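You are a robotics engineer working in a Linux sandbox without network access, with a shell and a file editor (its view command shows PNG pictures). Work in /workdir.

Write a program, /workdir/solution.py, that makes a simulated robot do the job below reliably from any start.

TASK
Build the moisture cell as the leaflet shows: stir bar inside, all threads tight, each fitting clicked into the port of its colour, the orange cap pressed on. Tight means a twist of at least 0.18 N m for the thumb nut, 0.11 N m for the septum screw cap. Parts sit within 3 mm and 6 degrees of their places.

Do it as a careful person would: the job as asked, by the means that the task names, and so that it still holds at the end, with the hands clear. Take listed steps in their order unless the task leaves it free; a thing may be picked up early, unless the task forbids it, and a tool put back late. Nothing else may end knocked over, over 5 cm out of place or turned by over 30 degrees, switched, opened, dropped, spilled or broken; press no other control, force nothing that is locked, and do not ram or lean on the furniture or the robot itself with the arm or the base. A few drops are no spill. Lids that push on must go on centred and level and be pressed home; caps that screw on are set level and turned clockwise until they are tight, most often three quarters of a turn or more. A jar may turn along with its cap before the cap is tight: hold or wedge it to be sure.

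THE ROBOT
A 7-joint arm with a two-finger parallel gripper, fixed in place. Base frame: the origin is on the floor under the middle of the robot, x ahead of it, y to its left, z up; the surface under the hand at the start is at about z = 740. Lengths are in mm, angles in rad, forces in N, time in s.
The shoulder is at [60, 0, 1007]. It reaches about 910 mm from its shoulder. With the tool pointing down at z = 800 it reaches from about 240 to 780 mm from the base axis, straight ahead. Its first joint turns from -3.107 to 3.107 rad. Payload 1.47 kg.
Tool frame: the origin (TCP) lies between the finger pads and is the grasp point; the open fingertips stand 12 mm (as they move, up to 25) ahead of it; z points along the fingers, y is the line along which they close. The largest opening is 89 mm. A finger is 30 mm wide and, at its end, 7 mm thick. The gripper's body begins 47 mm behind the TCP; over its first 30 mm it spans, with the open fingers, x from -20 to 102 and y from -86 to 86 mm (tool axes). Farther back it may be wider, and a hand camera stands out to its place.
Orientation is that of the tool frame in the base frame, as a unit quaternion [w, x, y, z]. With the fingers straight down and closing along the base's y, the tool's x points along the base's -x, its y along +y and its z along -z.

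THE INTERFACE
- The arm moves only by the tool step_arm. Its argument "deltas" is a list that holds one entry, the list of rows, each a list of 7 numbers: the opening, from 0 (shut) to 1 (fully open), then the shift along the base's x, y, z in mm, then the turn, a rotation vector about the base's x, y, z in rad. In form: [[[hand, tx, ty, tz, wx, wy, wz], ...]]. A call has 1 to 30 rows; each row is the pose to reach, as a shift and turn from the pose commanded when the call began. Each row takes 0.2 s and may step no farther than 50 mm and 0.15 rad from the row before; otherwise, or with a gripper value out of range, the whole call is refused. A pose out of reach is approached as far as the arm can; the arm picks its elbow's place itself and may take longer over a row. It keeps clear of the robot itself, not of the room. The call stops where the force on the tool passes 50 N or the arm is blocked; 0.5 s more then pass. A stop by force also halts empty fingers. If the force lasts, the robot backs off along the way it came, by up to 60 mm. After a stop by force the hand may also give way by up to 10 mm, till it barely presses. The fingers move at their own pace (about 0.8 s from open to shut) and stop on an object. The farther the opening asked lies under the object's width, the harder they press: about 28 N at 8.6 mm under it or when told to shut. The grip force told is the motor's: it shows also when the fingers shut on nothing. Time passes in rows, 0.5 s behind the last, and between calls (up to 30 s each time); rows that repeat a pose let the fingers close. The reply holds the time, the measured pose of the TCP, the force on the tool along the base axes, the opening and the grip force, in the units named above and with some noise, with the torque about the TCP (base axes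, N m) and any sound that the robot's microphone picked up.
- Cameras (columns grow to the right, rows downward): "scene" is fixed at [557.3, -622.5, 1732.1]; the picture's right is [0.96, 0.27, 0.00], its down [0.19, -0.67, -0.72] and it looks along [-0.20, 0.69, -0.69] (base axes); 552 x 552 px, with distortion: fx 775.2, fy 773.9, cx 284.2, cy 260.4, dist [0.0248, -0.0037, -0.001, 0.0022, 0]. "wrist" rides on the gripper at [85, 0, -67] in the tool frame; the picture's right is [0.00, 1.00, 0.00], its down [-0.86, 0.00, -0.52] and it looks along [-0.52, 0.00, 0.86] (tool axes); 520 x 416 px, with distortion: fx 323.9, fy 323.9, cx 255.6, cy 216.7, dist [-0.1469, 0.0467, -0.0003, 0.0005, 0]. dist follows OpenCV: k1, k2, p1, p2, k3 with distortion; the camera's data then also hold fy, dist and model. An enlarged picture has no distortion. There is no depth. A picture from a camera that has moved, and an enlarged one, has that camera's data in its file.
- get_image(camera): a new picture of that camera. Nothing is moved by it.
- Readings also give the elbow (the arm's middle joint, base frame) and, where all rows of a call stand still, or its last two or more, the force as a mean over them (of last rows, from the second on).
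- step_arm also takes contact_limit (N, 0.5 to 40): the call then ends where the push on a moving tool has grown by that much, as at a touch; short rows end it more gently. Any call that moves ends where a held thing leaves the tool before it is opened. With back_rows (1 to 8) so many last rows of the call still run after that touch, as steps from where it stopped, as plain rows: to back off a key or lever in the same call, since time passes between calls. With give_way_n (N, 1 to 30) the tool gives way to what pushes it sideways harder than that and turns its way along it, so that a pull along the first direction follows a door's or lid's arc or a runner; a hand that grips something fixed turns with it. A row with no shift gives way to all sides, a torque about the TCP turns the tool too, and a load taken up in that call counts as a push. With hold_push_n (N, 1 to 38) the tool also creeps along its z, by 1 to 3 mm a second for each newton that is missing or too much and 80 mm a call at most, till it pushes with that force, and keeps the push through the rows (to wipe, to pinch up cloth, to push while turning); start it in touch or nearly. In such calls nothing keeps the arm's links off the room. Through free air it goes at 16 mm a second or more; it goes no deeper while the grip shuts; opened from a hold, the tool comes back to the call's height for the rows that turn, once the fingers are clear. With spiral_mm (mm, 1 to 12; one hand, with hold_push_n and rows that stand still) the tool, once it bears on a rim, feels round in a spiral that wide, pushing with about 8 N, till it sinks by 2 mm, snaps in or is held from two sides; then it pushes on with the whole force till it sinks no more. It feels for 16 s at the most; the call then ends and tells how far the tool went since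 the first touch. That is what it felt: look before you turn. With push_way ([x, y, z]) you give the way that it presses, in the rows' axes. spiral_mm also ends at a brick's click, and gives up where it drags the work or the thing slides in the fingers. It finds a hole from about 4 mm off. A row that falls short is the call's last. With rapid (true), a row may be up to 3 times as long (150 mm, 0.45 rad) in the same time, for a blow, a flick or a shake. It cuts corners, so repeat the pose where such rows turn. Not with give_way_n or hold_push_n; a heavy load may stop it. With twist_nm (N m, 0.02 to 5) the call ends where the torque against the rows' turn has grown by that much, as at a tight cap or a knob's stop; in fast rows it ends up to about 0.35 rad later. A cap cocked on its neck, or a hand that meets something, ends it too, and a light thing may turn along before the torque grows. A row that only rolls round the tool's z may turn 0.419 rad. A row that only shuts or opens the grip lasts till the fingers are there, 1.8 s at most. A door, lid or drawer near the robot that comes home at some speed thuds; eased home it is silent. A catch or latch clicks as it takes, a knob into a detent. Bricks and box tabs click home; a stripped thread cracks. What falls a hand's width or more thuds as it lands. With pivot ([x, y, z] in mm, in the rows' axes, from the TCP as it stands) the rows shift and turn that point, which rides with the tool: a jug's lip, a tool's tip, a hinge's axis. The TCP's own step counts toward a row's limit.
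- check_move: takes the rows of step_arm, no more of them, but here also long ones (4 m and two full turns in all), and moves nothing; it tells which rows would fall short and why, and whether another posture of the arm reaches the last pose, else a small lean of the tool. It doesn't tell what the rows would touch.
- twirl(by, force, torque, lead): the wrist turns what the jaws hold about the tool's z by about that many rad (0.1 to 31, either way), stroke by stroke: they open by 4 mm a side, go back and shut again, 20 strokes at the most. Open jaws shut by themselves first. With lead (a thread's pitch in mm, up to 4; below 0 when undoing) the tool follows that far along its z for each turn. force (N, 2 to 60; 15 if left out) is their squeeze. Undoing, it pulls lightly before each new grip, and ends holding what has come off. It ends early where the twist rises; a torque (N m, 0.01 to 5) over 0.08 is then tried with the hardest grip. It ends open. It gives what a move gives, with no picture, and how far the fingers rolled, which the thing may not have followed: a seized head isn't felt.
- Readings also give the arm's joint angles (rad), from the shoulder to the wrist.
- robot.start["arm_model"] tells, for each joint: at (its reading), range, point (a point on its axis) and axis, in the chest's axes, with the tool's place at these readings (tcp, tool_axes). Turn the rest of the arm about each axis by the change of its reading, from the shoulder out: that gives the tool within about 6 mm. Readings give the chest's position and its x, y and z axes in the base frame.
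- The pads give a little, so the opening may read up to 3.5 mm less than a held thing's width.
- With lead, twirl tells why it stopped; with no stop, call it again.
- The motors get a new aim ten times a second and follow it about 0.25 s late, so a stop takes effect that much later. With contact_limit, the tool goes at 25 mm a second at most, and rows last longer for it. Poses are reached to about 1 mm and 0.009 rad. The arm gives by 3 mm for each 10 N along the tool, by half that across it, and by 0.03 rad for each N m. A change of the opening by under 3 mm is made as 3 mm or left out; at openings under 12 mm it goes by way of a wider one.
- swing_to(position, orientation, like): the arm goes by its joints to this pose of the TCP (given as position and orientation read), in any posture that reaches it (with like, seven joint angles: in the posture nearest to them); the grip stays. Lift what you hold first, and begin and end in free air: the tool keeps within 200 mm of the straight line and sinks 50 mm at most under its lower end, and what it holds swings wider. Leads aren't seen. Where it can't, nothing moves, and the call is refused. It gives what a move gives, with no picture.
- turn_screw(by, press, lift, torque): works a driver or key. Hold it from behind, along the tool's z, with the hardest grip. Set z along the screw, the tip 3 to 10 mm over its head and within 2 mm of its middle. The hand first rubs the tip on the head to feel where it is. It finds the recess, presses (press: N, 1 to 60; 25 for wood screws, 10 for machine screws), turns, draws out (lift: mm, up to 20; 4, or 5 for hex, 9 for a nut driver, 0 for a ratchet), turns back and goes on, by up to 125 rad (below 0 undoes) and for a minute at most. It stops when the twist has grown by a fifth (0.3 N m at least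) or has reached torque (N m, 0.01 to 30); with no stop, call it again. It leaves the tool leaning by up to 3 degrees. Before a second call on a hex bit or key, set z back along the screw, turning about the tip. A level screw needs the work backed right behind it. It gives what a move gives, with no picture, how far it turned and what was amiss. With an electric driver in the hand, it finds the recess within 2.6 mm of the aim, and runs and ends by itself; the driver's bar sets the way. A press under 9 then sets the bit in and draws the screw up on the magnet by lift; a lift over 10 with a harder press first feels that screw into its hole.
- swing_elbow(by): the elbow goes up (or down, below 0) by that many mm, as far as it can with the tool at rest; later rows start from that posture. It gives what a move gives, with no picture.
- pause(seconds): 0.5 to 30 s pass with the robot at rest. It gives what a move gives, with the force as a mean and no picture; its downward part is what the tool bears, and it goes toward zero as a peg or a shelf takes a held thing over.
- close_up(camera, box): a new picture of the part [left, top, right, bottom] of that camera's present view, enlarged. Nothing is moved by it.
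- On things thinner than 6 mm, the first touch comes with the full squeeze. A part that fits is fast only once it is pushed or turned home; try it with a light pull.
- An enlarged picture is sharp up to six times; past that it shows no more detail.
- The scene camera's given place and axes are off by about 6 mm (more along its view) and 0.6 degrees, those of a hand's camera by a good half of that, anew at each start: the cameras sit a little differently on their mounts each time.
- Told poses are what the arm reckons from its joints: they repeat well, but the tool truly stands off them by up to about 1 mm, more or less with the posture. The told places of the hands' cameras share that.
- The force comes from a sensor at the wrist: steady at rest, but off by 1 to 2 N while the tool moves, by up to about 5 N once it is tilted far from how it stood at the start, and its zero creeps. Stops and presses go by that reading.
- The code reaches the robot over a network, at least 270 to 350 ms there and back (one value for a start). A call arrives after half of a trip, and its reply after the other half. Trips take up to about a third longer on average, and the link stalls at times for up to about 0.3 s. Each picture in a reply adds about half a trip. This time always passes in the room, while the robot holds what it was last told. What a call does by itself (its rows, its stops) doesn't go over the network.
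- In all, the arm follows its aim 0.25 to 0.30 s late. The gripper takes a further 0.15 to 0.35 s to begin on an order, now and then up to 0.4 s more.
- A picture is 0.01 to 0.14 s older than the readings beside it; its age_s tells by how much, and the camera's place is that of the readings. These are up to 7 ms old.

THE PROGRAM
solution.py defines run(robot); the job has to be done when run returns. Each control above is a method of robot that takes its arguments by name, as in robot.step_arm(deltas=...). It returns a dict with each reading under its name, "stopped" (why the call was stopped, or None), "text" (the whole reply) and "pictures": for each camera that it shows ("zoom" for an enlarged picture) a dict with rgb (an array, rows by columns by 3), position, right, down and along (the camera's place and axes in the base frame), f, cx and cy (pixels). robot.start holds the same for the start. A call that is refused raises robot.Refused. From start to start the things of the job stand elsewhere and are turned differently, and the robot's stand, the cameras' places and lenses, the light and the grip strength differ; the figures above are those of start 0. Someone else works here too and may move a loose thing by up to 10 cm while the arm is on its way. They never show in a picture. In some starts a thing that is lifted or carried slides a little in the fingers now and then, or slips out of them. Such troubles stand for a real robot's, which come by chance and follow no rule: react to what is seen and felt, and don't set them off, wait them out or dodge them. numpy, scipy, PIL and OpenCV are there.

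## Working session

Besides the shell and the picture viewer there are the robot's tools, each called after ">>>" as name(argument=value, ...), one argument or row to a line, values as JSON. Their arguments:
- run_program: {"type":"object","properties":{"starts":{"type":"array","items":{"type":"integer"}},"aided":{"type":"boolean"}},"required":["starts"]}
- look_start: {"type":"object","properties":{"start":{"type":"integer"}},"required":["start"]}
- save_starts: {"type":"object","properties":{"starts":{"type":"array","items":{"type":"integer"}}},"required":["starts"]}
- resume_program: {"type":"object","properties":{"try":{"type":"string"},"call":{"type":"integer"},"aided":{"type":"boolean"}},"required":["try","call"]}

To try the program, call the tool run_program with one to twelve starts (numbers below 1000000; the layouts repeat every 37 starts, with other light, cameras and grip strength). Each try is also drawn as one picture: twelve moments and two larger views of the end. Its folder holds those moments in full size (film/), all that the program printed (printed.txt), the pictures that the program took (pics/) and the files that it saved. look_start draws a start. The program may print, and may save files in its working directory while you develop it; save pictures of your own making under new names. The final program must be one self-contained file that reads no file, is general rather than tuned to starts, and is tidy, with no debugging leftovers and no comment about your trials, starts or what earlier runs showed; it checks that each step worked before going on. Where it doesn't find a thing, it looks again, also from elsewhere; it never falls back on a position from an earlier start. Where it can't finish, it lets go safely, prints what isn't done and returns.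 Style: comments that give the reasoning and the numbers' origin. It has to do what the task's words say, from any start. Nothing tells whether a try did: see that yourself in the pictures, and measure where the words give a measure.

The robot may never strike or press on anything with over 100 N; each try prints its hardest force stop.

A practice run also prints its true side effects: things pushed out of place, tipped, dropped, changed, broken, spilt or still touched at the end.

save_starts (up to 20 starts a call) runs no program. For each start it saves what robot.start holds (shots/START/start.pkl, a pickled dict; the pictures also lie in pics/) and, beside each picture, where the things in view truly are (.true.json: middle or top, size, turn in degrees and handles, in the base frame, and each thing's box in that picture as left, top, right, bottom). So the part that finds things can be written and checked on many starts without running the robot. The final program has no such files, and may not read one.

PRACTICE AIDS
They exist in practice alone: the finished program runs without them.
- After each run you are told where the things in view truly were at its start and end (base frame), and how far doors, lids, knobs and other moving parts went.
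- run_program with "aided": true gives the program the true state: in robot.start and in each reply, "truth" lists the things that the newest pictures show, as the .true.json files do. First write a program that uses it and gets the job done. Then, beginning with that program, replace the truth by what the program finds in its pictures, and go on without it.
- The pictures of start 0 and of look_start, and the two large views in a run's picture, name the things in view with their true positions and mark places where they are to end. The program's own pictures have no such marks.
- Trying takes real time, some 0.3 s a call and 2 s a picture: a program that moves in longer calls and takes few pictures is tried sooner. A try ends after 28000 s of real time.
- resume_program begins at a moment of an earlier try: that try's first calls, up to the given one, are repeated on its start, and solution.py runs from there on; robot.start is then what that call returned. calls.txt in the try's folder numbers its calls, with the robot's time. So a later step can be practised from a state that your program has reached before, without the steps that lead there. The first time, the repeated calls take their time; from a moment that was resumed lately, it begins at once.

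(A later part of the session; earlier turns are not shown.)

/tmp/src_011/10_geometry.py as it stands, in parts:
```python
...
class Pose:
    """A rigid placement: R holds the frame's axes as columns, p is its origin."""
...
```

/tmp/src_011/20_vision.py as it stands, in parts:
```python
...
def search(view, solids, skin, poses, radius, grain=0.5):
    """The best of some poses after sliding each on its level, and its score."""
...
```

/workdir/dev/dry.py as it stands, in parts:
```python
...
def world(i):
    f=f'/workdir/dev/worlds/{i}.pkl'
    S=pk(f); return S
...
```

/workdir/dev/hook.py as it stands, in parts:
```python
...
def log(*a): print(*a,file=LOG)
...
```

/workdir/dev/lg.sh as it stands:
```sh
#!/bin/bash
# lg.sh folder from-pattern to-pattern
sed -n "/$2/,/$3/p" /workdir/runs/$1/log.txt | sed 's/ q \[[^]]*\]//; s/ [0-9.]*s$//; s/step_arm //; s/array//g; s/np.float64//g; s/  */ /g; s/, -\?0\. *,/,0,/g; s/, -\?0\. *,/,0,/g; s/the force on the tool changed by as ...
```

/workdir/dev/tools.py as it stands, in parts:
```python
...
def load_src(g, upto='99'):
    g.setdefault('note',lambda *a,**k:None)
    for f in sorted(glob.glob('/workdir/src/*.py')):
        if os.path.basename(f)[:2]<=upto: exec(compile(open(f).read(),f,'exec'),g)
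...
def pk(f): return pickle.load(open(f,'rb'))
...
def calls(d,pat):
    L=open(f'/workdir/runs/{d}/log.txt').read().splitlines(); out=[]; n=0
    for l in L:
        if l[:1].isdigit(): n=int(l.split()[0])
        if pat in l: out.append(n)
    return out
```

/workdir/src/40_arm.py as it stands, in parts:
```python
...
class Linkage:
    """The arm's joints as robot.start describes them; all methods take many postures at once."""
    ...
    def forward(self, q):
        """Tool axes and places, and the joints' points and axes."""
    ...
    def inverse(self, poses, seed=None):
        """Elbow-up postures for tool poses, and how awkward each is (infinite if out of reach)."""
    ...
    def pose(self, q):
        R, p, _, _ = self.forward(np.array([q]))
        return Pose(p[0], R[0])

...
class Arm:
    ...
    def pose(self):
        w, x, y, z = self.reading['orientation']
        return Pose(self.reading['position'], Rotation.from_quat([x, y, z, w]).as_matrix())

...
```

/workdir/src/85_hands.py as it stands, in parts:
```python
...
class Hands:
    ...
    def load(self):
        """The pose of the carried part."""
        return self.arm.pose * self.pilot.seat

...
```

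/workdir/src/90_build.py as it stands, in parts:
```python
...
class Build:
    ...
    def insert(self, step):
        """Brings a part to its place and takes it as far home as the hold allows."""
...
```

View /workdir/v/a.png

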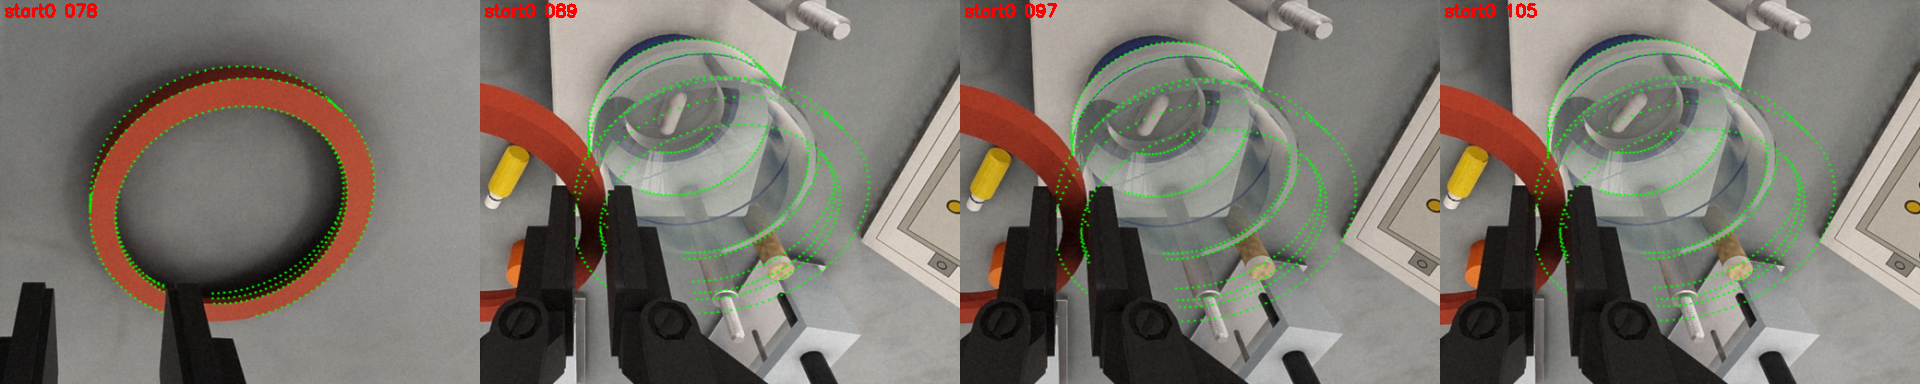

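```bash
cd /workdir/runs/012_start0 && ls film pics | head -60 | tr '\n' ' '; cat printed.txt | head -20; sed -n 76,90p calls.txt | cut -c1-200; grep -n "plan seal ring" -A22 ../011_start0/log.txt | sed 's/array//g; s/np.float64//g; s/  */ /g' | cut -c1-200 | head -30
```

```text
film: 00_0s.png 01_27s.png 02_76s.png 03_114s.png 04_143s.png 05_193s.png 06_274s.png 07_340s.png 08_425s.png 09_638s.png 10_811s.png 11_961s.png  pics: 000_scene.json 000_scene.png 000_wrist.json 000_wrist.png 004_wrist.json 004_wrist.png 007_wrist.json 007_wrist.png 011_wrist.json 011_wrist.png 015_wrist.json 015_wrist.png 019_zoom.json 019_zoom.png 021_zoom.json 021_zoom.png 025_zoom.json 025_zoom.png 029_zoom.json 029_zoom.png 031_zoom.json 031_zoom.png 037_zoom.json 037_zoom.png 054_zoom.json 054_zoom.png 063_zoom.json 063_zoom.png 069_zoom.json 069_zoom.png 083_zoom.json 083_zoom.png 091_zoom.json 091_zoom.png 097_zoom.json 097_zoom.png 110_zoom.json 110_zoom.png 119_zoom.json 119_zoom.png 128_zoom.json 128_zoom.png 138_zoom.json 138_zoom.png 149_zoom.json Trying again: the seal ring does not go in.
Trying again: the drying tube stands 4 mm over its seat.
Trying again: the drying tube stands 4 mm over its seat.
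Trying again: the drying tube stands 4 mm over its seat.
Trying again: the drying tube stands 4 mm over its seat.
Trying again: the drying tube is not at its place.
Trying again: the drying tube was not found.
Stopped: the drying tube was not found. Not done: drying tube, sieve cartridge, orange cap, dosing tip, electrode, port stopper, drain tube.
76 152.2 s swing_to
77 153.5 s swing_to
78 153.9 s close_up
79 155.4 s step_arm
80 156.5 s step_arm
81 157.6 s step_arm
82 159.7 s step_arm
83 161.6 s step_arm
84 162.9 s step_arm
85 164.9 s swing_to
86 167.4 s swing_to
87 169.5 s swing_to
88 170.8 s step_arm
89 171.2 s close_up
90 172.8 s step_arm
109:plan seal ring ((2.8), (2.3802627727933996e-09), ([ 0., 0., -1.]), ([ 0. , 40.7, 6.8]))
110-69 step_arm (2, ([0.29, 0. , 0. , 0. , 0. , 0. , 0. ]), {}) t 127.5 p [373.6, 372.0, 882.5] F [-0.37, 0.1, -0.27] T [-0.01, -0.05, 0.0] w 25.7 0.1 4.0s
111-70 step_arm (1, ([ 0.29, 0. , 0. , 15. , 0. , 0. , 0. ]), {}) t 128.7 p [373.8, 372.7, 897.3] F [-0.3, 0.2, -0.2] T [-0.03, -0.07, -0.01] w 25.7 0.2 3.1s
112-71 swing_to {} t 130.3 p [374.0, 373.0, 967.6] F [-0.3, 0.1, -0.5] T [-0.02, -0.04, -0.01] w 25.7 0.1 q [0.819, 0.052, 0.056, 1.981, -0.005, 1.098, -1.477] dq 0.01 4.0s
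113-72 swing_to {} t 131.9 p [307.0, 548.9, 920.5] F [-0.2, 0.1, -0.6] T [0.0, -0.04, 0.0] w 25.7 0.0 q [1.091, 0.48, 0.07, 1.531, -0.03, 1.126, -1.972] dq 0.05 4.1s
114-73 swing_to {} t 133.6 p [159.7, 677.1, 831.1] F [-0.5, 0.1, -0.4] T [-0.01, -0.06, -0.01] w 25.7 0.0 q [1.393, 0.915, 0.054, 1.07, -0.044, 1.161, -2.477] dq 0.05 4.0s
115-74 close_up None
116-# inspect seal ring [ 0.44 -0.52 0. ] 0.54 0.73
117-75 step_arm (1, ([ 0.29, 0.55, -1.25, -29.79, 0. , -0. , 0. ]), {}) t 135.4 p [160.3, 675.1, 801.7] F [-0.5, 0.2, -0.8] T [-0.04, -0.08, -0.01] w 25.7 0.1 3.7s
118-76 step_arm (1, ([ 0.29, -0.18, 0.63, -0.31, 0. , 0. , 0. ]), {}) t 136.5 p [160.5, 676.1, 801.7] F [-0.2, 0.0, -0.2] T [0.01, -0.04, 0.01] w 25.7 0.0 3.3s
119-77 step_arm (7, ([ 0.29, -0. , -0. , -30.39, 0. , 0. , 0. ]), {'contact_limit': 4.0}) t 138.8 p [160.6, 676.1, 771.4] F [-0.4, 0.3, -0.4] T [-0.03, -0.07, 0.0] w 25.7 0.0 5.8s
120-78 step_arm (2, ([0., 0., 0., 0., 0., 0., 0.]), {}) t 140.7 p [160.6, 676.0, 771.4] F [-0.29, 0.23, -0.36] T [-0.03, -0.06, 0.0] w 10.9 28.1 6.4s
121-79 close_up None
122-# in hand [-0.21 0.26 -0.26] [-0. 0. -0.] 0.91
123-80 step_arm (1, ([ 0., 0., 0., 30., 0., 0., 0.]), {}) t 143.6 p [160.5, 675.4, 799.0] F [-0.5, 0.2, -0.3] T [-0.03, -0.08, 0.0] w 10.9 27.8 10.8s
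124-81 swing_to {} t 146.3 p [297.1, 536.6, 928.0] F [-0.3, 0.1, -0.6] T [-0.02, -0.04, 0.0] w 10.9 28.1 q [1.117, 0.426, 0.056, 1.59, -0.052, 1.131, -1.967] dq 0.02 12.7s
125-82 swing_to {} t 148.8 p [343.6, 344.6, 993.0] F [-0.1, 0.3, -0.6] T [-0.04, -0.02, 0.0] w 10.9 28.2 q [0.956, -0.091, -0.072, 2.066, -0.009, 1.169, -1.471] dq 0.07 11.7s
126-83 swing_to {} t 150.9 p [344.3, 343.3, 923.2] F [-0.3, 0.3, -0.5] T [-0.05, -0.05, 0.0] w 10.9 28.0 q [0.944, -0.026, -0.065, 2.203, -0.003, 0.969, -1.478] dq 0.07 9.9s
127-84 step_arm (1, ([ 0. , -0.51, 0.28, -29.8 , -0. , 0. , 0. ]), {}) t 152.0 p [343.7, 343.6, 893.7] F [-0.4, 0.1, -0.8] T [-0.02, -0.05, 0.0] w 10.9 27.6 5.3s
128-85 close_up None
129-# in hand [-0.16 0.3 -0.24] [-0. 0. 0.] 0.81
130-# sight [ 0.93 0.07 -0.12] 0.68
131-truth [(([ -0.55, -0.72, 128.9 ]), 0, 112.0)] [ 0.08 -0.54 128.14]
```

```bash
cd /workdir && cp solution.py /tmp/sol_012.py && cat > solution.py <<'E'
def run(robot):
    r = robot.get_image(camera='wrist')
    print([(t['name'], t['centre'], t['tilt']) for t in r['truth'] if t['name'] == 'seal ring'])
E
ls runs | tail -5; grep -h "in hand" -A0 runs/012_start*/log.txt runs/011_start*/log.txt | wc -l; for d in runs/012_start*; do echo $d; awk '/^# plan/{p=$3" "$4} /^# in hand/{print p, $NF}' $d/log.txt | tr '\n' ';'; echo; done
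```

```text
011_start10
012_start0
012_start10
012_start3
012_start4
225
runs/012_start0
glass cell 0.62;stir bar 0.8;seal ring 0.16;seal ring 0.19;seal ring 0.15;seal ring 0.05;seal ring 0.78;lid (np.float64(2.0), 0.84;septum (np.float64(2.3333333333333335), 0.85;septum screw 0.87;drying tube 0.61;drying tube 0.52;drying tube 0.52;drying tube 0.52;drying tube 0.54;drying tube 0.37;drying tube 0.4;
runs/012_start10
glass cell 0.56;stir bar 0.53;seal ring 0.87;lid (np.float64(2.0), 0.89;septum (np.float64(2.3333333333333335), 0.85;septum screw 0.87;drying tube 0.68;sieve cartridge 0.72;sieve cartridge 0.77;sieve cartridge 0.69;sieve cartridge 0.82;sieve cartridge 0.87;sieve cartridge 0.71;sieve cartridge 0.74;
runs/012_start3
glass cell 0.41;stir bar 0.61;seal ring 0.85;lid (np.float64(2.0), 0.76;septum (np.float64(2.3333333333333335), 0.86;septum screw 0.89;drying tube 0.75;sieve cartridge 0.65;sieve cartridge 0.66;sieve cartridge 0.64;sieve cartridge 0.63;sieve cartridge 0.67;sieve cartridge 0.62;sieve cartridge 0.64;sieve cartridge 0.67;sieve cartridge 0.7;sieve cartridge 0.67;sieve cartridge 0.66;sieve cartridge 0.66;sieve cartridge 0.69;sieve cartridge 0.67;sieve cartridge 0.64;sieve cartridge 0.69;sieve cartridge 0.69;sieve cartridge 0.69;sieve cartridge 0.61;sieve cartridge 0.66;sieve cartridge 0.65;sieve cartridge 0.64;sieve cartridge 0.65;sieve cartridge 0.72;sieve cartridge 0.69;
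runs/012_start4
glass cell 0.62;stir bar 0.63;seal ring 0.85;lid (np.float64(2.0), 0.81;septum (np.float64(2.3333333333333335), 0.82;septum screw 0.85;drying tube 0.72;drying tube 0.68;drying tube 0.66;sieve cartridge 0.78;sieve cartridge 0.84;sieve cartridge 0.75;sieve cartridge 0.8;sieve cartridge 0.73;
```

>>> resume_program(
  try="012_start0",
  call=83,
  aided=true,
)

```text
start 0: the program ran to its end; ended at 162 s after 1 calls; force stops 0; side effects: kf seal is still touched; picture: runs/013_start0/film.png
truly, at the start (base frame, mm): glass cell middle [275.0, 526.0, 776.0], turned 127.0 degrees; cell stir bar middle [179.0, 551.0, 744.0], turned -128.0 degrees; seal ring middle [132.0, 706.0, 746.0], turned -159.0 degrees; cell lid middle [218.0, 284.0, 754.0], turned -63.0 degrees; septum middle [116.0, 377.0, 748.0], turned -105.0 degrees; sieve cartridge middle [505.0, 352.0, 769.0], turned -48.0 degrees; thumb nut middle [340.0, 176.0, 748.0], turned 20.0 degrees; thumb nut middle [244.0, 425.0, 748.0], turned -157.0 degrees; septum screw cap middle [36.0, 594.0, 750.0], turned 139.0 degrees; platinum electrode middle [589.0, 323.0, 798.0], turned -58.0 degrees; dosing tip middle [642.0, 238.0, 795.0], turned -58.0 degrees; drain tube middle [615.0, 280.0, 795.0], turned -58.0 degrees; port stopper middle [358.0, 251.0, 748.0], turned -73.0 degrees; drying tube middle [493.0, -2.0, 750.0], turned 42.0 degrees; drying tube cap middle [419.0, 204.0, 753.0], turned 132.0 degrees; septum stand middle [129.0, 497.0, 747.0], turned -45.0 degrees
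truly, at the end (base frame, mm): glass cell middle [374.0, 374.0, 811.0], turned 132.0 degrees; cell stir bar middle [379.0, 371.0, 783.0], turned -148.0 degrees; seal ring middle [188.0, 646.0, 746.0], turned -160.0 degrees; cell lid middle [218.0, 284.0, 754.0], turned -63.0 degrees; septum middle [116.0, 377.0, 748.0], turned -105.0 degrees; sieve cartridge middle [505.0, 352.0, 769.0], turned -48.0 degrees; thumb nut middle [340.0, 176.0, 748.0], turned 20.0 degrees; thumb nut middle [244.0, 425.0, 748.0], turned -157.0 degrees; septum screw cap middle [36.0, 594.0, 750.0], turned 139.0 degrees; platinum electrode middle [589.0, 323.0, 798.0], turned -58.0 degrees; dosing tip middle [642.0, 238.0, 795.0], turned -58.0 degrees; drain tube middle [615.0, 280.0, 795.0], turned -58.0 degrees; port stopper middle [358.0, 251.0, 748.0], turned -73.0 degrees; drying tube middle [493.0, -2.0, 750.0], turned 42.0 degrees; drying tube cap middle [419.0, 204.0, 753.0], turned 132.0 degrees; septum stand middle [129.0, 497.0, 747.0], turned -45.0 degrees
[('seal ring', [188.0, 646.0, 746.0], 0)]
```

```bash
cd /workdir; cp /tmp/sol_012.py solution.py; dev/lg.sh 012_start0 "plan drying tube" "TROUBLE the drying tube stands" | sed -n '8,42p' | cut -c1-260; echo; grep -n "snap" runs/011_start0/log.txt runs/011_start10/log.txt runs/012_start{3,4,10}/log.txt | sed 's/array//g; s/np.float64//g; s/  */ /g' | cut -c1-330
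```

```text
216 (2, ([0.,0,0,0,0,0, 0.]), {}) t 498.7 p [475.7, -16.0, 773.4] F [-0.61, 0.21, -0.52] T [-0.03, -0.1, 0.0] w 20.7 27.8
217 (1, ([ 0.,0,0, 30.,0,0, 0.]), {}) t 499.9 p [475.6, -16.2, 803.7] F [-0.5, 0.2, -0.4] T [-0.04, -0.09, -0.02] w 20.7 27.5
218 swing_to {} t 504.0 p [446.4, 182.3, 847.5] F [-0.6, 0.1, -0.6] T [0.02, -0.04, -0.06] w 20.7 27.5 dq 0.02
219 swing_to {} t 508.1 p [409.5, 375.8, 1038.6] F [-0.8, 0.0, -0.9] T [0.1, 0.13, -0.11] w 20.1 28.3 dq 0.02
220 swing_to {} t 509.3 p [409.5, 375.8, 967.9] F [-0.3, 0.3, -1.0] T [0.09, 0.15, -0.02] w 20.1 27.5 dq 0.03
221 (1, ([ 0. , -0.18, 0.14, -29.77,0,0, 0. ]), {}) t 510.4 p [409.1, 375.9, 939.0] F [-1.1, 0.4, -0.6] T [0.06, 0.1, -0.08] w 20.1 28.2
222 close_up None
# in hand [ 0.44 -0.13 0.99] [-0. -0.02 0. ] 0.61
# sight lid [-0.18 1.05 0.03] 0.59
223 (1, ([ 0. , 1.16, 0.09, -13.3 ,0,0, -0. ]), {}) t 512.4 p [410.6, 376.2, 925.2] F [-0.5, 0.0, -0.7] T [0.07, 0.12, -0.08] w 20.1 28.0
224 (1, ([ 0. , -0.36, -0.19, 0.42,0,0, 0. ]), {}) t 513.4 p [409.7, 376.0, 925.1] F [-0.5, -0.1, -0.7] T [0.07, 0.12, -0.09] w 20.1 27.6
225 (1, ([ 0. , 0.36, -0.03, 0.5 ,0,0, 0. ]), {}) t 514.5 p [410.6, 376.2, 926.3] F [-0.6, 0.0, -1.0] T [0.1, 0.14, -0.09] w 20.1 28.6
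226 (1, ([ 0. , -0.36, -0.19, -0.46,0,0, 0. ]), {}) t 515.6 p [409.6, 375.9, 924.8] F [-0.5, 0.1, -0.7] T [0.07, 0.11, -0.06] w 20.1 28.2
227 (1, ([0. , 0.44, 0.05, 0.74,0,0, 0. ]), {}) t 516.7 p [410.4, 376.1, 926.1] F [-0.7, 0.2, -0.7] T [0.07, 0.11, -0.08] w 20.1 27.5
228 (9, ([ 0. ,0,0, -21.37,0,0, 0. ]), {'cl': 4.0}) t 518.6 p [410.3, 376.6, 919.3] F [-0.9, -0.3, 1.3] T [0.09, 0.14, -0.1] w 20.1 27.7 stopped in row 6: LIMIT; the commanded pose now lies on the row's line, as far along as the tool got
# touch 12.57 [-0.9 -0.3 1.3]
229 (23, ([ 0. ,0,0, -27.57,0,0, 0. ]), {'cl': 24}) t 523.3 p [410.6, 375.8, 911.2] F [-1.2, -0.4, 1.9] T [0.1, 0.23, -0.07] w 20.1 27.8 stopped in row 19: LIMIT; the commanded pose now lies on the row's line, as far along as the tool got
# pushed 4.8 [-1.2 -0.4 1.9] 
230 (2, ([0.35,0,0,0,0,0, 0. ]), {}) t 525.0 p [410.5, 375.9, 910.5] F [-0.73, -0.15, 0.12] T [0.1, 0.14, -0.11] w 30.8 0.0
231 (2, ([ 0.35,0,0, 60. ,0,0, 0. ]), {}) t 526.3 p [409.9, 375.7, 969.8] F [-0.6, 0.0, -1.1] T [0.12, 0.16, -0.09] w 30.8 0.0
232 (2, ([0.,0,0,0,0,0, 0.]), {}) t 528.4 p [410.3, 375.5, 970.3] F [-0.4, -0.06, -0.9] T [0.11, 0.15, -0.07] w 0.0 22.2
233 swing_to {} t 531.2 p [392.1, 392.5, 1112.7] F [-0.7, 0.3, -0.6] T [-0.04, -0.11, -0.01] w 0.0 22.7 dq 0.04
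234 swing_to {} t 532.7 p [392.4, 391.9, 972.3] F [-0.6, 0.1, -0.5] T [-0.01, -0.09, 0.0] w 0.0 22.9 dq 0.06
235 (1, ([ 0. , 0.2 , 0.83, -14.82,0,0, -0. ]), {}) t 533.8 p [392.8, 393.5, 957.9] F [-0.5, 0.2, -0.5] T [-0.03, -0.08, 0.0] w 0.0 22.7
236 (1, ([ 0. , -0.17, -0.65, -0.34,0,0, 0. ]), {}) t 534.9 p [393.1, 392.4, 957.7] F [-0.6, 0.2, -0.6] T [-0.03, -0.11, 0.0] w 0.0 23.0
237 (8, ([ 0.,0,0, -19.,0,0, 0.]), {'cl': 4.0}) t 537.2 p [393.2, 393.2, 947.4] F [-0.7, 0.2, 0.2] T [-0.05, -0.1, 0.0] w 0.0 22.6 stopped in row 7: LIMIT; the commanded pose now lies on the row's line, as far along as the tool got
238 (29, ([ 0. ,0,0, -34.7,0,0, 0. ]), {'cl': 40}) t 543.7 p [397.9, 399.3, 947.0] F [-0.4, -0.6, 3.9] T [-0.02, -0.1, -0.02] w 0.0 22.8 stopped in row 28: LIMIT; the commanded pose now lies on the row's line, as far along as the tool got
# pressed 5.7 5.52 
239 (2, ([ 0.,0,0, 40.,0,0, 0.]), {}) t 545.0 p [397.2, 399.2, 985.1] F [-0.6, 0.1, -0.7] T [-0.01, -0.1, -0.01] w 0.0 23.0
240 close_up None
# sight lid [1.12 0.43 0.11] 0.86
# on cell drying tube [0.05 0.06 4.18] [0.21 0.35 0.34 0.25 0.11]
241 swing_to {} t 549.8 p [426.9, 391.3, 989.9] F [-0.6, 0.1, -0.5] T [-0.01, -0.1, 0.0] w 0.0 23.5 dq 0.02
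242 close_up None
# sight lid [-0.14 0.33 0.14] 0.68

runs/011_start0/log.txt:386:270 step_arm (1, ([ 0., -0., -0., -1., 0., 0., 0.]), {}) t 823.7 p [410.2, 376.5, 907.5] F [-0.5, -2.8, 17.8] T [0.3, 0.46, 0.08] w 20.7 27.9 heard: snap 9.6s
runs/011_start10/log.txt:382:266 step_arm (1, ([ 0., -0., -0., -1., 0., 0., 0.]), {}) t 788.8 p [514.1, 273.7, 914.7] F [-1.9, 0.1, 6.8] T [-0.03, 0.09, 0.03] w 20.8 28.1 heard: snap 4.3s
runs/012_start3/log.txt:278:185 step_arm (24, ([ 0. , -0. , -0. , -28.03, 0. , 0. , 0. ]), {'contact_limit': 24}) t 403.0 p [515.5, 412.7, 910.8] F [-0.6, -2.9, 23.5] T [0.24, 0.5, 0.01] w 21.2 28.1 heard: snap 43.5s
runs/012_start3/log.txt:280:# pushed 0.86 [1.2 0.6 9. ] heard: snap
runs/012_start4/log.txt:317:216 step_arm (22, ([ 0. , -0. , -0. , -25.8, 0. , 0. , 0. ]), {'contact_limit': 24}) t 454.6 p [483.6, 374.9, 907.3] F [2.9, 1.1, 2.6] T [-0.01, -0.06, -0.59] w 20.8 28.3 heard: snap stopped in row 22: the force on the tool changed by as much as was asked; the commanded pose now lies on the row's line
runs/012_start4/log.txt:318:# pushed -1.08 [2.9 1.1 2.6] heard: snap
runs/012_start10/log.txt:268:178 step_arm (22, ([ 0. , -0. , -0. , -25.61, 0. , 0. , 0. ]), {'contact_limit': 24}) t 393.5 p [513.4, 272.9, 915.0] F [-0.6, 1.5, 0.7] T [0.02, -0.05, 0.01] w 21.1 28.4 heard: snap stopped in row 22: the force on the tool changed by as much as was asked; the commanded pose now lies on the row's lin
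runs/012_start10/log.txt:269:# pushed 1.0 [-0.6 1.5 0.7] heard: snap
```

```bash
cd /workdir && sed -n '368,392p' runs/011_start0/log.txt | sed 's/ q \[[^]]*\]//; s/ [0-9.]*s$//; s/step_arm //; s/array//g; s/np.float64//g; s/  */ /g' | cut -c1-200; echo; sed -n '366,386p' runs/011_start10/log.txt | sed 's/ q \[[^]]*\]//; s/ [0-9.]*s$//; s/step_arm //; s/array//g; s/np.float64//g; s/  */ /g' | cut -c1-200; grep -n "'contact_limit': 40\|'contact_limit': 24\|# pressed\|# pushed\|# on cell drying" runs/012_start0/log.txt | sed 's/array//g; s/np.float64//g; s/  */ /g' | cut -c1-220
```

```text
252 (1, ([ 0., -0., -0., -1., 0., 0., 0.]), {}) t 803.9 p [409.9, 376.9, 919.4] F [0.9, 0.2, 5.0] T [0.18, 0.18, -0.03] w 20.7 27.8
253 (1, ([ 0., -0., -0., -1., 0., 0., 0.]), {}) t 805.0 p [410.1, 377.0, 919.1] F [-0.1, -0.5, 5.6] T [0.15, 0.23, 0.01] w 20.7 28.0
254 (1, ([ 0., -0., -0., -1., 0., 0., 0.]), {}) t 806.1 p [410.1, 376.6, 918.7] F [0.9, -0.4, 7.2] T [0.18, 0.21, -0.01] w 20.7 28.0
255 (1, ([ 0., -0., -0., -1., 0., 0., 0.]), {}) t 807.2 p [410.4, 376.7, 918.5] F [-0.1, -1.1, 7.8] T [0.16, 0.28, 0.02] w 20.7 27.8
256 (1, ([ 0., -0., -0., -1., 0., 0., 0.]), {}) t 808.3 p [410.1, 377.0, 918.1] F [0.7, -0.9, 9.2] T [0.2, 0.26, 0.01] w 20.7 27.7
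257 (1, ([ 0., -0., -0., -1., 0., 0., 0.]), {}) t 809.4 p [409.9, 376.7, 914.4] F [-0.2, -0.3, 5.1] T [0.18, 0.25, 0.0] w 20.7 27.3
258 (1, ([ 0., -0., -0., -1., 0., 0., 0.]), {}) t 810.5 p [409.7, 376.5, 914.2] F [1.0, 0.1, 5.9] T [0.21, 0.21, -0.02] w 20.7 27.7
259 (1, ([ 0., -0., -0., -1., 0., 0., 0.]), {}) t 811.6 p [410.0, 376.6, 913.9] F [-0.6, -1.0, 7.6] T [0.18, 0.31, 0.01] w 20.7 28.0
260 (1, ([ 0., -0., -0., -1., 0., 0., 0.]), {}) t 812.7 p [409.9, 376.5, 913.5] F [0.4, -1.1, 9.6] T [0.22, 0.3, -0.02] w 20.7 28.1
261 (1, ([ 0., -0., -0., -1., 0., 0., 0.]), {}) t 813.8 p [410.1, 376.6, 913.2] F [-1.0, -2.4, 11.5] T [0.19, 0.39, 0.03] w 20.7 28.3
262 (1, ([ 0., -0., -0., -1., 0., 0., 0.]), {}) t 814.9 p [410.0, 376.5, 913.1] F [0.1, -1.6, 12.1] T [0.22, 0.33, -0.01] w 20.7 27.5
263 (1, ([ 0., -0., -0., -1., 0., 0., 0.]), {}) t 816.0 p [410.4, 376.4, 913.1] F [-1.3, -2.8, 13.5] T [0.19, 0.43, 0.03] w 20.7 28.0
264 (1, ([ 0., -0., -0., -1., 0., 0., 0.]), {}) t 817.1 p [410.3, 376.3, 912.9] F [-0.4, -2.7, 15.4] T [0.23, 0.42, 0.0] w 20.7 27.4
265 (1, ([ 0., -0., -0., -1., 0., 0., 0.]), {}) t 818.2 p [410.2, 376.7, 912.4] F [-0.5, -4.5, 17.6] T [0.17, 0.44, 0.02] w 20.7 28.0
266 (1, ([ 0., -0., -0., -1., 0., 0., 0.]), {}) t 819.3 p [410.2, 376.5, 912.4] F [-0.5, -3.1, 17.4] T [0.25, 0.45, 0.01] w 20.7 27.8
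267 (1, ([ 0., -0., -0., -1., 0., 0., 0.]), {}) t 820.4 p [410.3, 376.7, 912.1] F [-0.5, -4.9, 19.6] T [0.19, 0.48, 0.03] w 20.7 27.6
268 (1, ([ 0., -0., -0., -1., 0., 0., 0.]), {}) t 821.5 p [410.5, 376.3, 911.9] F [-0.7, -4.1, 21.0] T [0.25, 0.52, 0.03] w 20.7 27.8
269 (1, ([ 0., -0., -0., -1., 0., 0., 0.]), {}) t 822.6 p [410.5, 376.5, 911.6] F [-0.7, -5.7, 23.3] T [0.22, 0.57, 0.07] w 20.7 27.9
270 (1, ([ 0., -0., -0., -1., 0., 0., 0.]), {}) t 823.7 p [410.2, 376.5, 907.5] F [-0.5, -2.8, 17.8] T [0.3, 0.46, 0.08] w 20.7 27.9 heard: snap
271 (1, ([ 0., -0., -0., -1., 0., 0., 0.]), {}) t 824.8 p [410.2, 376.5, 907.5] F [-0.2, -3.0, 17.7] T [0.33, 0.51, 0.08] w 20.7 28.0
272 (1, ([ 0., -0., -0., -1., 0., 0., 0.]), {}) t 826.0 p [410.2, 376.5, 907.5] F [-0.7, -5.8, 22.3] T [0.27, 0.56, 0.08] w 20.7 27.9
273 (1, ([ 0., -0., -0., -1., 0., 0., 0.]), {}) t 827.1 p [410.2, 376.5, 907.5] F [-0.6, -4.2, 23.8] T [0.26, 0.58, 0.09] w 20.7 28.4
274 (1, ([ 0., -0., -0., -1., 0., 0., 0.]), {}) t 828.2 p [410.3, 376.5, 907.4] F [-0.6, -6.5, 26.1] T [0.31, 0.64, 0.14] w 20.7 28.2
275 (1, ([ 0., -0., -0., -1., 0., 0., 0.]), {}) t 829.4 p [410.3, 376.5, 907.2] F [-0.6, -6.8, 28.0] T [0.35, 0.71, 0.14] w 20.7 27.8
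276 (1, ([ 0., -0., -0., -1., 0., 0., 0.]), {}) t 830.5 p [410.3, 376.5, 907.2] F [-0.7, -6.9, 28.0] T [0.36, 0.71, 0.14] w 20.7 28.0

251 (1, ([ 0. , -0.09, -0.37, 0.65, 0. , 0. , 0. ]), {}) t 771.8 p [514.0, 273.3, 932.2] F [-0.5, 0.7, -0.5] T [-0.03, -0.03, 0.0] w 20.8 27.7
252 (1, ([ 0. , -0.45, 0.4 , -0.29, 0. , 0. , 0. ]), {}) t 772.8 p [512.6, 274.2, 932.3] F [-0.5, 0.7, -0.3] T [-0.05, -0.03, 0.0] w 20.8 27.7
253 (1, ([ 0. , 0.74, -0.3 , -0.38, 0. , 0. , 0. ]), {}) t 773.9 p [514.0, 273.3, 930.9] F [-0.7, 0.9, -0.2] T [-0.06, -0.06, 0.01] w 20.8 27.9
254 (9, ([ 0., -0., -0., -21., 0., 0., 0.]), {'contact_limit': 4}) t 775.9 p [513.6, 273.6, 923.2] F [0.0, 1.6, -2.6] T [-0.07, -0.08, 0.02] w 20.8 28.1 stopped in row 6: the force on the tool changed
left 11.300000000000068
255 (1, ([ 0., -0., -0., -1., 0., 0., 0.]), {}) t 776.9 p [513.6, 273.7, 923.7] F [-0.7, 0.4, -1.1] T [-0.06, -0.04, -0.02] w 20.8 27.7
256 (1, ([ 0., -0., -0., -1., 0., 0., 0.]), {}) t 778.0 p [513.7, 273.6, 923.5] F [-0.7, 0.5, 2.0] T [-0.05, 0.0, 0.01] w 20.8 27.9
257 (1, ([ 0., -0., -0., -1., 0., 0., 0.]), {}) t 779.0 p [513.8, 273.8, 921.0] F [-0.3, 1.0, 1.5] T [-0.01, 0.0, 0.02] w 20.8 27.9
258 (1, ([ 0., -0., -0., -1., 0., 0., 0.]), {}) t 780.1 p [513.8, 273.8, 920.7] F [-0.5, 1.1, 2.0] T [-0.03, 0.01, 0.04] w 20.8 27.4
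259 (1, ([ 0., -0., -0., -1., 0., 0., 0.]), {}) t 781.4 p [513.8, 273.6, 920.3] F [-0.4, 1.0, 2.6] T [-0.02, 0.02, 0.04] w 20.8 28.1
260 (1, ([ 0., -0., -0., -1., 0., 0., 0.]), {}) t 782.5 p [513.8, 273.6, 919.8] F [-0.7, 0.5, 3.9] T [-0.02, 0.03, 0.02] w 20.8 27.8
261 (1, ([ 0., -0., -0., -1., 0., 0., 0.]), {}) t 783.5 p [513.9, 273.5, 919.3] F [-1.3, 0.4, 5.9] T [-0.05, 0.05, 0.03] w 20.8 27.6
262 (1, ([ 0., -0., -0., -1., 0., 0., 0.]), {}) t 784.6 p [513.9, 273.5, 919.2] F [-1.4, 0.3, 6.4] T [-0.02, 0.1, 0.05] w 20.8 28.1
263 (1, ([ 0., -0., -0., -1., 0., 0., 0.]), {}) t 785.7 p [514.0, 273.6, 918.7] F [-1.6, 0.0, 7.9] T [-0.03, 0.11, 0.04] w 20.8 27.5
264 (1, ([ 0., -0., -0., -1., 0., 0., 0.]), {}) t 786.7 p [514.0, 273.6, 918.5] F [-2.0, -0.3, 8.3] T [0.0, 0.13, 0.01] w 20.8 27.7
265 (1, ([ 0., -0., -0., -1., 0., 0., 0.]), {}) t 787.8 p [514.0, 273.4, 917.9] F [-2.1, -0.8, 10.2] T [0.01, 0.18, 0.02] w 20.8 27.3
266 (1, ([ 0., -0., -0., -1., 0., 0., 0.]), {}) t 788.8 p [514.1, 273.7, 914.7] F [-1.9, 0.1, 6.8] T [-0.03, 0.09, 0.03] w 20.8 28.1 heard: snap
267 (1, ([ 0., -0., -0., -1., 0., 0., 0.]), {}) t 789.9 p [513.9, 273.6, 913.9] F [-1.8, 0.0, 7.3] T [0.01, 0.12, 0.03] w 20.8 28.2
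268 (1, ([ 0., -0., -0., -1., 0., 0., 0.]), {}) t 790.9 p [513.8, 273.6, 913.9] F [-1.8, -0.4, 8.8] T [-0.01, 0.14, 0.05] w 20.8 28.0
269 (1, ([ 0., -0., -0., -1., 0., 0., 0.]), {}) t 792.0 p [513.8, 273.6, 913.8] F [-2.4, -0.6, 10.7] T [-0.02, 0.15, 0.05] w 20.8 28.3
270 (1, ([ 0., -0., -0., -1., 0., 0., 0.]), {}) t 793.0 p [513.8, 273.6, 913.8] F [-2.7, -1.2, 12.6] T [0.01, 0.21, 0.04] w 20.8 27.8
337:229 step_arm (23, ([ 0. , -0. , -0. , -27.57, 0. , 0. , 0. ]), {'contact_limit': 24}) t 523.3 p [410.6, 375.8, 911.2] F [-1.2, -0.4, 1.9] T [0.1, 0.23, -0.07] w 20.1 27.8 stopped in row 19: the force on the tool chan
338:# pushed 4.8 [-1.2 -0.4 1.9] 
347:238 step_arm (29, ([ 0. , -0. , -0. , -34.7, 0. , 0. , 0. ]), {'contact_limit': 40}) t 543.7 p [397.9, 399.3, 947.0] F [-0.4, -0.6, 3.9] T [-0.02, -0.1, -0.02] w 0.0 22.8 stopped in row 28: the force on the tool chan
348:# pressed 5.7 5.52 
352:# on cell drying tube [0.05 0.06 4.18] [0.21 0.35 0.34 0.25 0.11]
356:# on cell drying tube [0. 0.06 5.25] [0.21 0.54 0.54 0.4 0.15]
360:# on cell drying tube [-0.1 0.04 4.21] [0.23 0.53 0.53 0.47 0.21]
382:260 step_arm (18, ([ 0. , -0. , -0. , -20.55, 0. , 0. , 0. ]), {'contact_limit': 24}) t 579.7 p [394.4, 394.6, 909.7] F [-0.3, -0.2, -0.2] T [0.02, -0.17, -0.01] w 20.7 27.9 stopped in row 16: the force on the tool c
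383:# pushed 3.45 [-0.3 -0.2 -0.2] 
391:268 step_arm (30, ([ 0. , -0. , -0. , -35.7, 0. , 0. , 0. ]), {'contact_limit': 40}) t 598.8 p [397.6, 397.9, 947.3] F [-1.3, -1.7, 3.0] T [-0.05, -0.02, 0.01] w 0.0 22.9 stopped in row 28: the force on the tool chan
392:# pressed 6.7 5.82 
396:# on cell drying tube [0.02 0.02 4.08] [0.16 0.32 0.31 0.29 0.12]
400:# on cell drying tube [0. 0.03 5.27] [0.17 0.4 0.42 0.29 0.13]
404:# on cell drying tube [-0.01 0.02 4.31] [0.21 0.54 0.54 0.34 0.25]
425:289 step_arm (17, ([ 0. , -0. , -0. , -19.94, 0. , 0. , 0. ]), {'contact_limit': 24}) t 633.2 p [394.0, 393.1, 908.9] F [-0.6, 0.1, -0.4] T [0.09, -0.1, 0.01] w 20.7 28.3 stopped in row 17: the force on the tool chan
426:# pushed 2.44 [-0.6 0.1 -0.4] 
434:297 step_arm (30, ([ 0., -0., -0., -35., 0., 0., 0.]), {'contact_limit': 40}) t 652.6 p [398.1, 398.9, 946.4] F [-1.6, -1.9, 4.5] T [-0.05, -0.02, -0.01] w 0.0 23.3 stopped in row 29: the force on the tool changed by
435:# pressed 6.0 4.92 
439:# on cell drying tube [-0.01 -0.02 4.22] [0.26 0.46 0.45 0.29 0.11]
443:# on cell drying tube [-0. 0.04 5.23] [0.25 0.57 0.58 0.45 0.2 ]
447:# on cell drying tube [-0.05 0.02 5.16] [0.23 0.59 0.58 0.43 0.23]
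466:316 step_arm (18, ([ 0. , -0. , -0. , -21.23, 0. , 0. , 0. ]), {'contact_limit': 24}) t 685.3 p [395.1, 394.5, 908.2] F [-0.7, 0.0, 0.3] T [-0.04, -0.07, -0.01] w 20.7 28.3 stopped in row 17: the force on the tool ch
467:# pushed 3.43 [-0.7 0. 0.3] 
474:323 step_arm (30, ([ 0. , -0. , -0. , -35.1, 0. , 0. , 0. ]), {'contact_limit': 40}) t 704.0 p [398.5, 399.7, 946.8] F [-1.1, -1.3, 3.8] T [-0.07, -0.01, -0.01] w 0.0 23.0 stopped in row 30: the force on the tool cha
475:# pressed 6.1 5.32 
479:# on cell drying tube [0.01 0.03 4.34] [0.25 0.41 0.4 0.3 0.13]
483:# on cell drying tube [-0.01 0.06 5.18] [0.24 0.57 0.6 0.44 0.18]
487:# on cell drying tube [-0.06 0.02 5.15] [0.23 0.56 0.56 0.45 0.21]
547:# on cell drying tube [ 0. -0. 12.92] [0.01 0.01 0.01 0.02 0.02]
551:# on cell drying tube [ 0. -0. 13.24] [0.01 0.02 0.02 0.03 0.04]
555:# on cell drying tube [0. 0. 9.57] [0.02 0.02 0.02 0.03 0.02]
559:# on cell drying tube [0. 0. 6.44] [0.01 0.02 0.02 0.02 0.02]
563:# on cell drying tube [-0. 0. 13.11] [0.01 0.01 0.02 0.03 0.04]
567:# on cell drying tube [-0. 0. 12.64] [0.01 0.01 0.01 0.02 0.02]
```

```bash
cd /workdir && python - <<'E'
import pickle
S=pickle.load(open('runs/012_start0/state_00.pkl','rb'))
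print(S['start'].keys()); print(S['start']['text'])
E
head -30 runs/012_start0/calls.txt | tail -5; cat runs/013_start0/calls.txt | tail -3
```

```text
dict_keys(['stopped', 'text', 't', 'position', 'orientation', 'wrist_force', 'torque', 'width', 'grip_force', 'joint angles', 'elbow', 'chest position', 'chest axes', 'truth', 'pictures', 'arm_model'])
t: 0.0
position: [35.8, 367.1, 1123.2]
orientation: [0.0, 0.0, 1.0, -0.001]
wrist_force: [0.0, 0.0, 0.0]
torque: [0.0, 0.0, 0.0]
width: 88.7
grip_force: 0.0
joint angles: [1.587, -0.353, 0.038, 1.944, 0.014, 1.552, -1.52]
elbow: [58.8, -52.1, 1300.1]
chest position: [0.1, 0.1, 1007.1]
chest axes: [[1.0, 0.0, 0.0], [0.0, 1.0, 0.0], [0.0, 0.0, 1.0]]
26 68.1 s step_arm
27 76.3 s step_arm
28 78.8 s swing_to
29 79.2 s close_up
30 80.8 s step_arm
82 159.7 s step_arm
83 161.6 s step_arm
84 162.0 s get_image
```

```bash
cd /workdir && cat > /tmp/a.py <<'E'
import sys,re; sys.path.insert(0,'/workdir/dev')
from tools import *
load_src(globals())
def lastq(d,n):
    q=None
    for l in open(f'/workdir/runs/{d}/log.txt'):
        if l[:1].isdigit():
            if int(l.split()[0])>n: break
            m=re.search(r' q (\[[^]]*\])',l)
            if m: q=eval(m.group(1))
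    return np.array(q)
def rows(d,a,b):
    out=[]
    for l in open(f'/workdir/runs/{d}/log.txt'):
        if l[:1].isdigit() and a<=int(l.split()[0])<=b:
            out.append(sum([eval(re.search(r' %s (\[[^]]*\])'%k,l).group(1)) for k in 'pFT'],[]))
    return np.array(out)
def CJ(d,n,p):
    L=Linkage(pk(f'/workdir/runs/{d.replace("011","012")}/state_00.pkl')['start']); q=lastq(d,n); P=L.pose(q); q=L.inverse([Pose(p,P.R)],q)[0][0]
    R,p,pts,ax=(a[0] for a in L.forward(q[None])); J=np.hstack([np.cross(ax,p-pts)/1000,ax]).T
    return J,R,q
for d,a,b in (('011_start0',258,269),('011_start0',271,275),('011_start10',259,265),('011_start10',267,270)):
    X=rows(d,a,b); k=np.arange(len(X)); s=np.polyfit(k,X,1)[0]
    J,R,q=CJ(d,a,X[0,:3]); W=s[3:]
    print(d,'dev',s[:3]+[0,0,1],'W',W,'tool z',R[:,2],q)
    print('  big',J[:,:4]@J[:,:4].T@W,' small',J[:,4:]@J[:,4:].T@W)
J,R,q=CJ('012_start0',238,[393,393,947]); W=np.array([0,0,39,0,0,0.])
print('top press dev',[4.7,6.1,31.3],q); print('  big',J[:,:4]@J[:,:4].T@W,' small',J[:,4:]@J[:,4:].T@W)
print((J[:3,:4]@J[:3,:4].T), (J[:3,4:]@J[:3,4:].T))
E
python /tmp/a.py
```

```text
011_start0 dev [ 0.06 -0.    0.78] W [-0.08 -0.46  1.5   0.    0.03  0.01] tool z [-0.71  0.71 -0.  ] [ 0.3   0.75  0.04  1.69  1.2   1.84 -2.48]
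  big [ 0.12  0.04  0.36  0.36 -0.79 -0.02]  small [-0.03  0.01  0.09  0.28  0.25  0.09]
011_start0 dev [ 0.03 -0.    0.93] W [-0.07 -0.83  2.44  0.01  0.05  0.02] tool z [-0.71  0.71 -0.  ] [ 0.3   0.77  0.04  1.68  1.2   1.84 -2.49]
  big [ 0.23  0.05  0.57  0.57 -1.29 -0.1 ]  small [-0.06  0.01  0.15  0.45  0.4   0.15]
011_start10 dev [ 0.04 -0.02  0.63] W [-0.29 -0.26  1.2   0.01  0.03 -0.  ] tool z [-0.66  0.65 -0.38] [ 0.17  0.76 -0.01  1.38  0.88  1.83  0.78]
  big [ 0.08  0.04  0.33  0.2  -0.7   0.05]  small [-0.04  0.02  0.06  0.18  0.2   0.08]
011_start10 dev [-0.03 -0.    0.96] W [-0.33 -0.38  1.78 -0.    0.03  0.  ] tool z [-0.66  0.65 -0.38] [ 0.17  0.77 -0.01  1.38  0.88  1.83  0.77]
  big [ 0.14  0.05  0.5   0.3  -1.09  0.04]  small [-0.06  0.03  0.08  0.26  0.28  0.1 ]
top press dev [4.7, 6.1, 31.3] [ 0.81  0.17  0.06  1.9  -0.01  1.08 -1.74]
  big [  4.35   5.1   17.01  26.91 -24.21   0.03]  small [ 0.47  0.56  0.23  2.28 -1.89 -0.  ]
[[ 0.36 -0.2   0.11]
 [-0.2   0.29  0.13]
 [ 0.11  0.13  0.44]] [[0.04 0.01 0.01]
 [0.01 0.05 0.01]
 [0.01 0.01 0.01]]
```

```bash
cd /workdir && grep -h -B4 -A3 "REFUSED" runs/012_start4/log.txt | sed 's/array//g; s/np.float64//g; s/  */ /g' | cut -c1-330; grep -l REFUSED runs/*/log.txt; grep -h REFUSED runs/*/log.txt | cut -c1-250 | cut -d' ' -f2- | sort | uniq -c
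```

```text
170 step_arm (1, ([ 0.39, 0.12, -0.65, 0.14, 0. , 0. , 0. ]), {}) t 377.9 p [681.3, 297.2, 774.5] F [1.1, -0.4, 0.5] T [0.07, 0.15, -0.01] w 36.0 0.1 3.1s
171 step_arm (2, ([0., 0., 0., 0., 0., 0., 0.]), {}) t 379.6 p [681.3, 297.2, 774.5] F [0.87, -0.47, 0.44] T [0.08, 0.1, -0.01] w 20.8 27.2 6.7s
172 step_arm (1, ([ 0., 0., 0., 30., 0., 0., 0.]), {}) t 381.5 p [680.6, 296.9, 802.9] F [0.8, -0.3, 0.4] T [0.05, 0.11, 0.0] w 20.8 28.2 8.9s
173 swing_to {} t 383.8 p [680.4, 296.5, 942.5] F [0.9, -0.2, 0.6] T [0.04, 0.12, 0.0] w 20.8 28.1 q [0.445, 0.915, 0.005, 0.749, -0.005, 1.48, 0.578] dq 0.01 12.0s
173 swing_to REFUSED swing_to was refused: it found no way there; nothing moved
# TROUBLE swing_to was refused: it found no way there; nothing moved
174 step_arm (2, ([0., 0., 0., 0., 0., 0., 0.]), {}) t 386.1 p [680.4, 296.6, 943.4] F [0.69, -0.21, 0.29] T [0.06, 0.09, 0.0] w 20.8 28.0 9.5s
175 swing_to {} t 387.6 p [681.5, 297.2, 799.6] F [0.6, -0.2, 0.1] T [0.02, 0.09, 0.0] w 20.8 27.9 q [0.443, 0.974, 0.005, 1.052, -0.007, 1.117, 0.578] dq 0.01 7.5s
--
189 step_arm (3, ([ 0.39, -0. , -0. , -14.72, 0. , 0. , 0. ]), {'contact_limit': 4.0}) t 405.8 p [680.7, 299.8, 774.6] F [0.7, -0.6, 0.4] T [0.1, 0.08, 0.0] w 34.8 0.1 4.3s
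190 step_arm (2, ([0., 0., 0., 0., 0., 0., 0.]), {}) t 407.7 p [680.6, 299.7, 774.7] F [0.69, -0.28, 0.36] T [0.06, 0.06, 0.01] w 20.8 27.9 5.3s
191 step_arm (1, ([ 0., 0., 0., 30., 0., 0., 0.]), {}) t 409.6 p [680.7, 299.3, 803.5] F [0.9, -0.4, 0.4] T [0.06, 0.12, 0.0] w 20.8 27.9 7.1s
192 swing_to {} t 411.8 p [680.4, 299.1, 942.6] F [0.6, -0.1, 0.2] T [0.03, 0.08, 0.0] w 20.4 27.2 q [0.447, 0.909, 0.005, 0.759, -0.007, 1.47, 0.581] dq 0.01 9.2s
192 swing_to REFUSED swing_to was refused: it found no way there; nothing moved
# TROUBLE swing_to was refused: it found no way there; nothing moved
193 step_arm (2, ([0., 0., 0., 0., 0., 0., 0.]), {}) t 414.1 p [680.3, 299.0, 943.0] F [0.81, -0.15, 0.17] T [0.02, 0.11, 0.0] w 20.4 27.5 7.2s
194 swing_to {} t 415.7 p [681.2, 299.7, 801.0] F [1.3, 0.0, 0.6] T [0.02, 0.17, 0.0] w 20.4 28.4 q [0.447, 0.969, 0.005, 1.061, -0.007, 1.107, 0.583] dq 0.01 6.4s
runs/006_start1/log.txt
runs/008_start1/log.txt
runs/012_start4/log.txt
      7 swing_to REFUSED swing_to was refused: it found no way there; nothing moved
```

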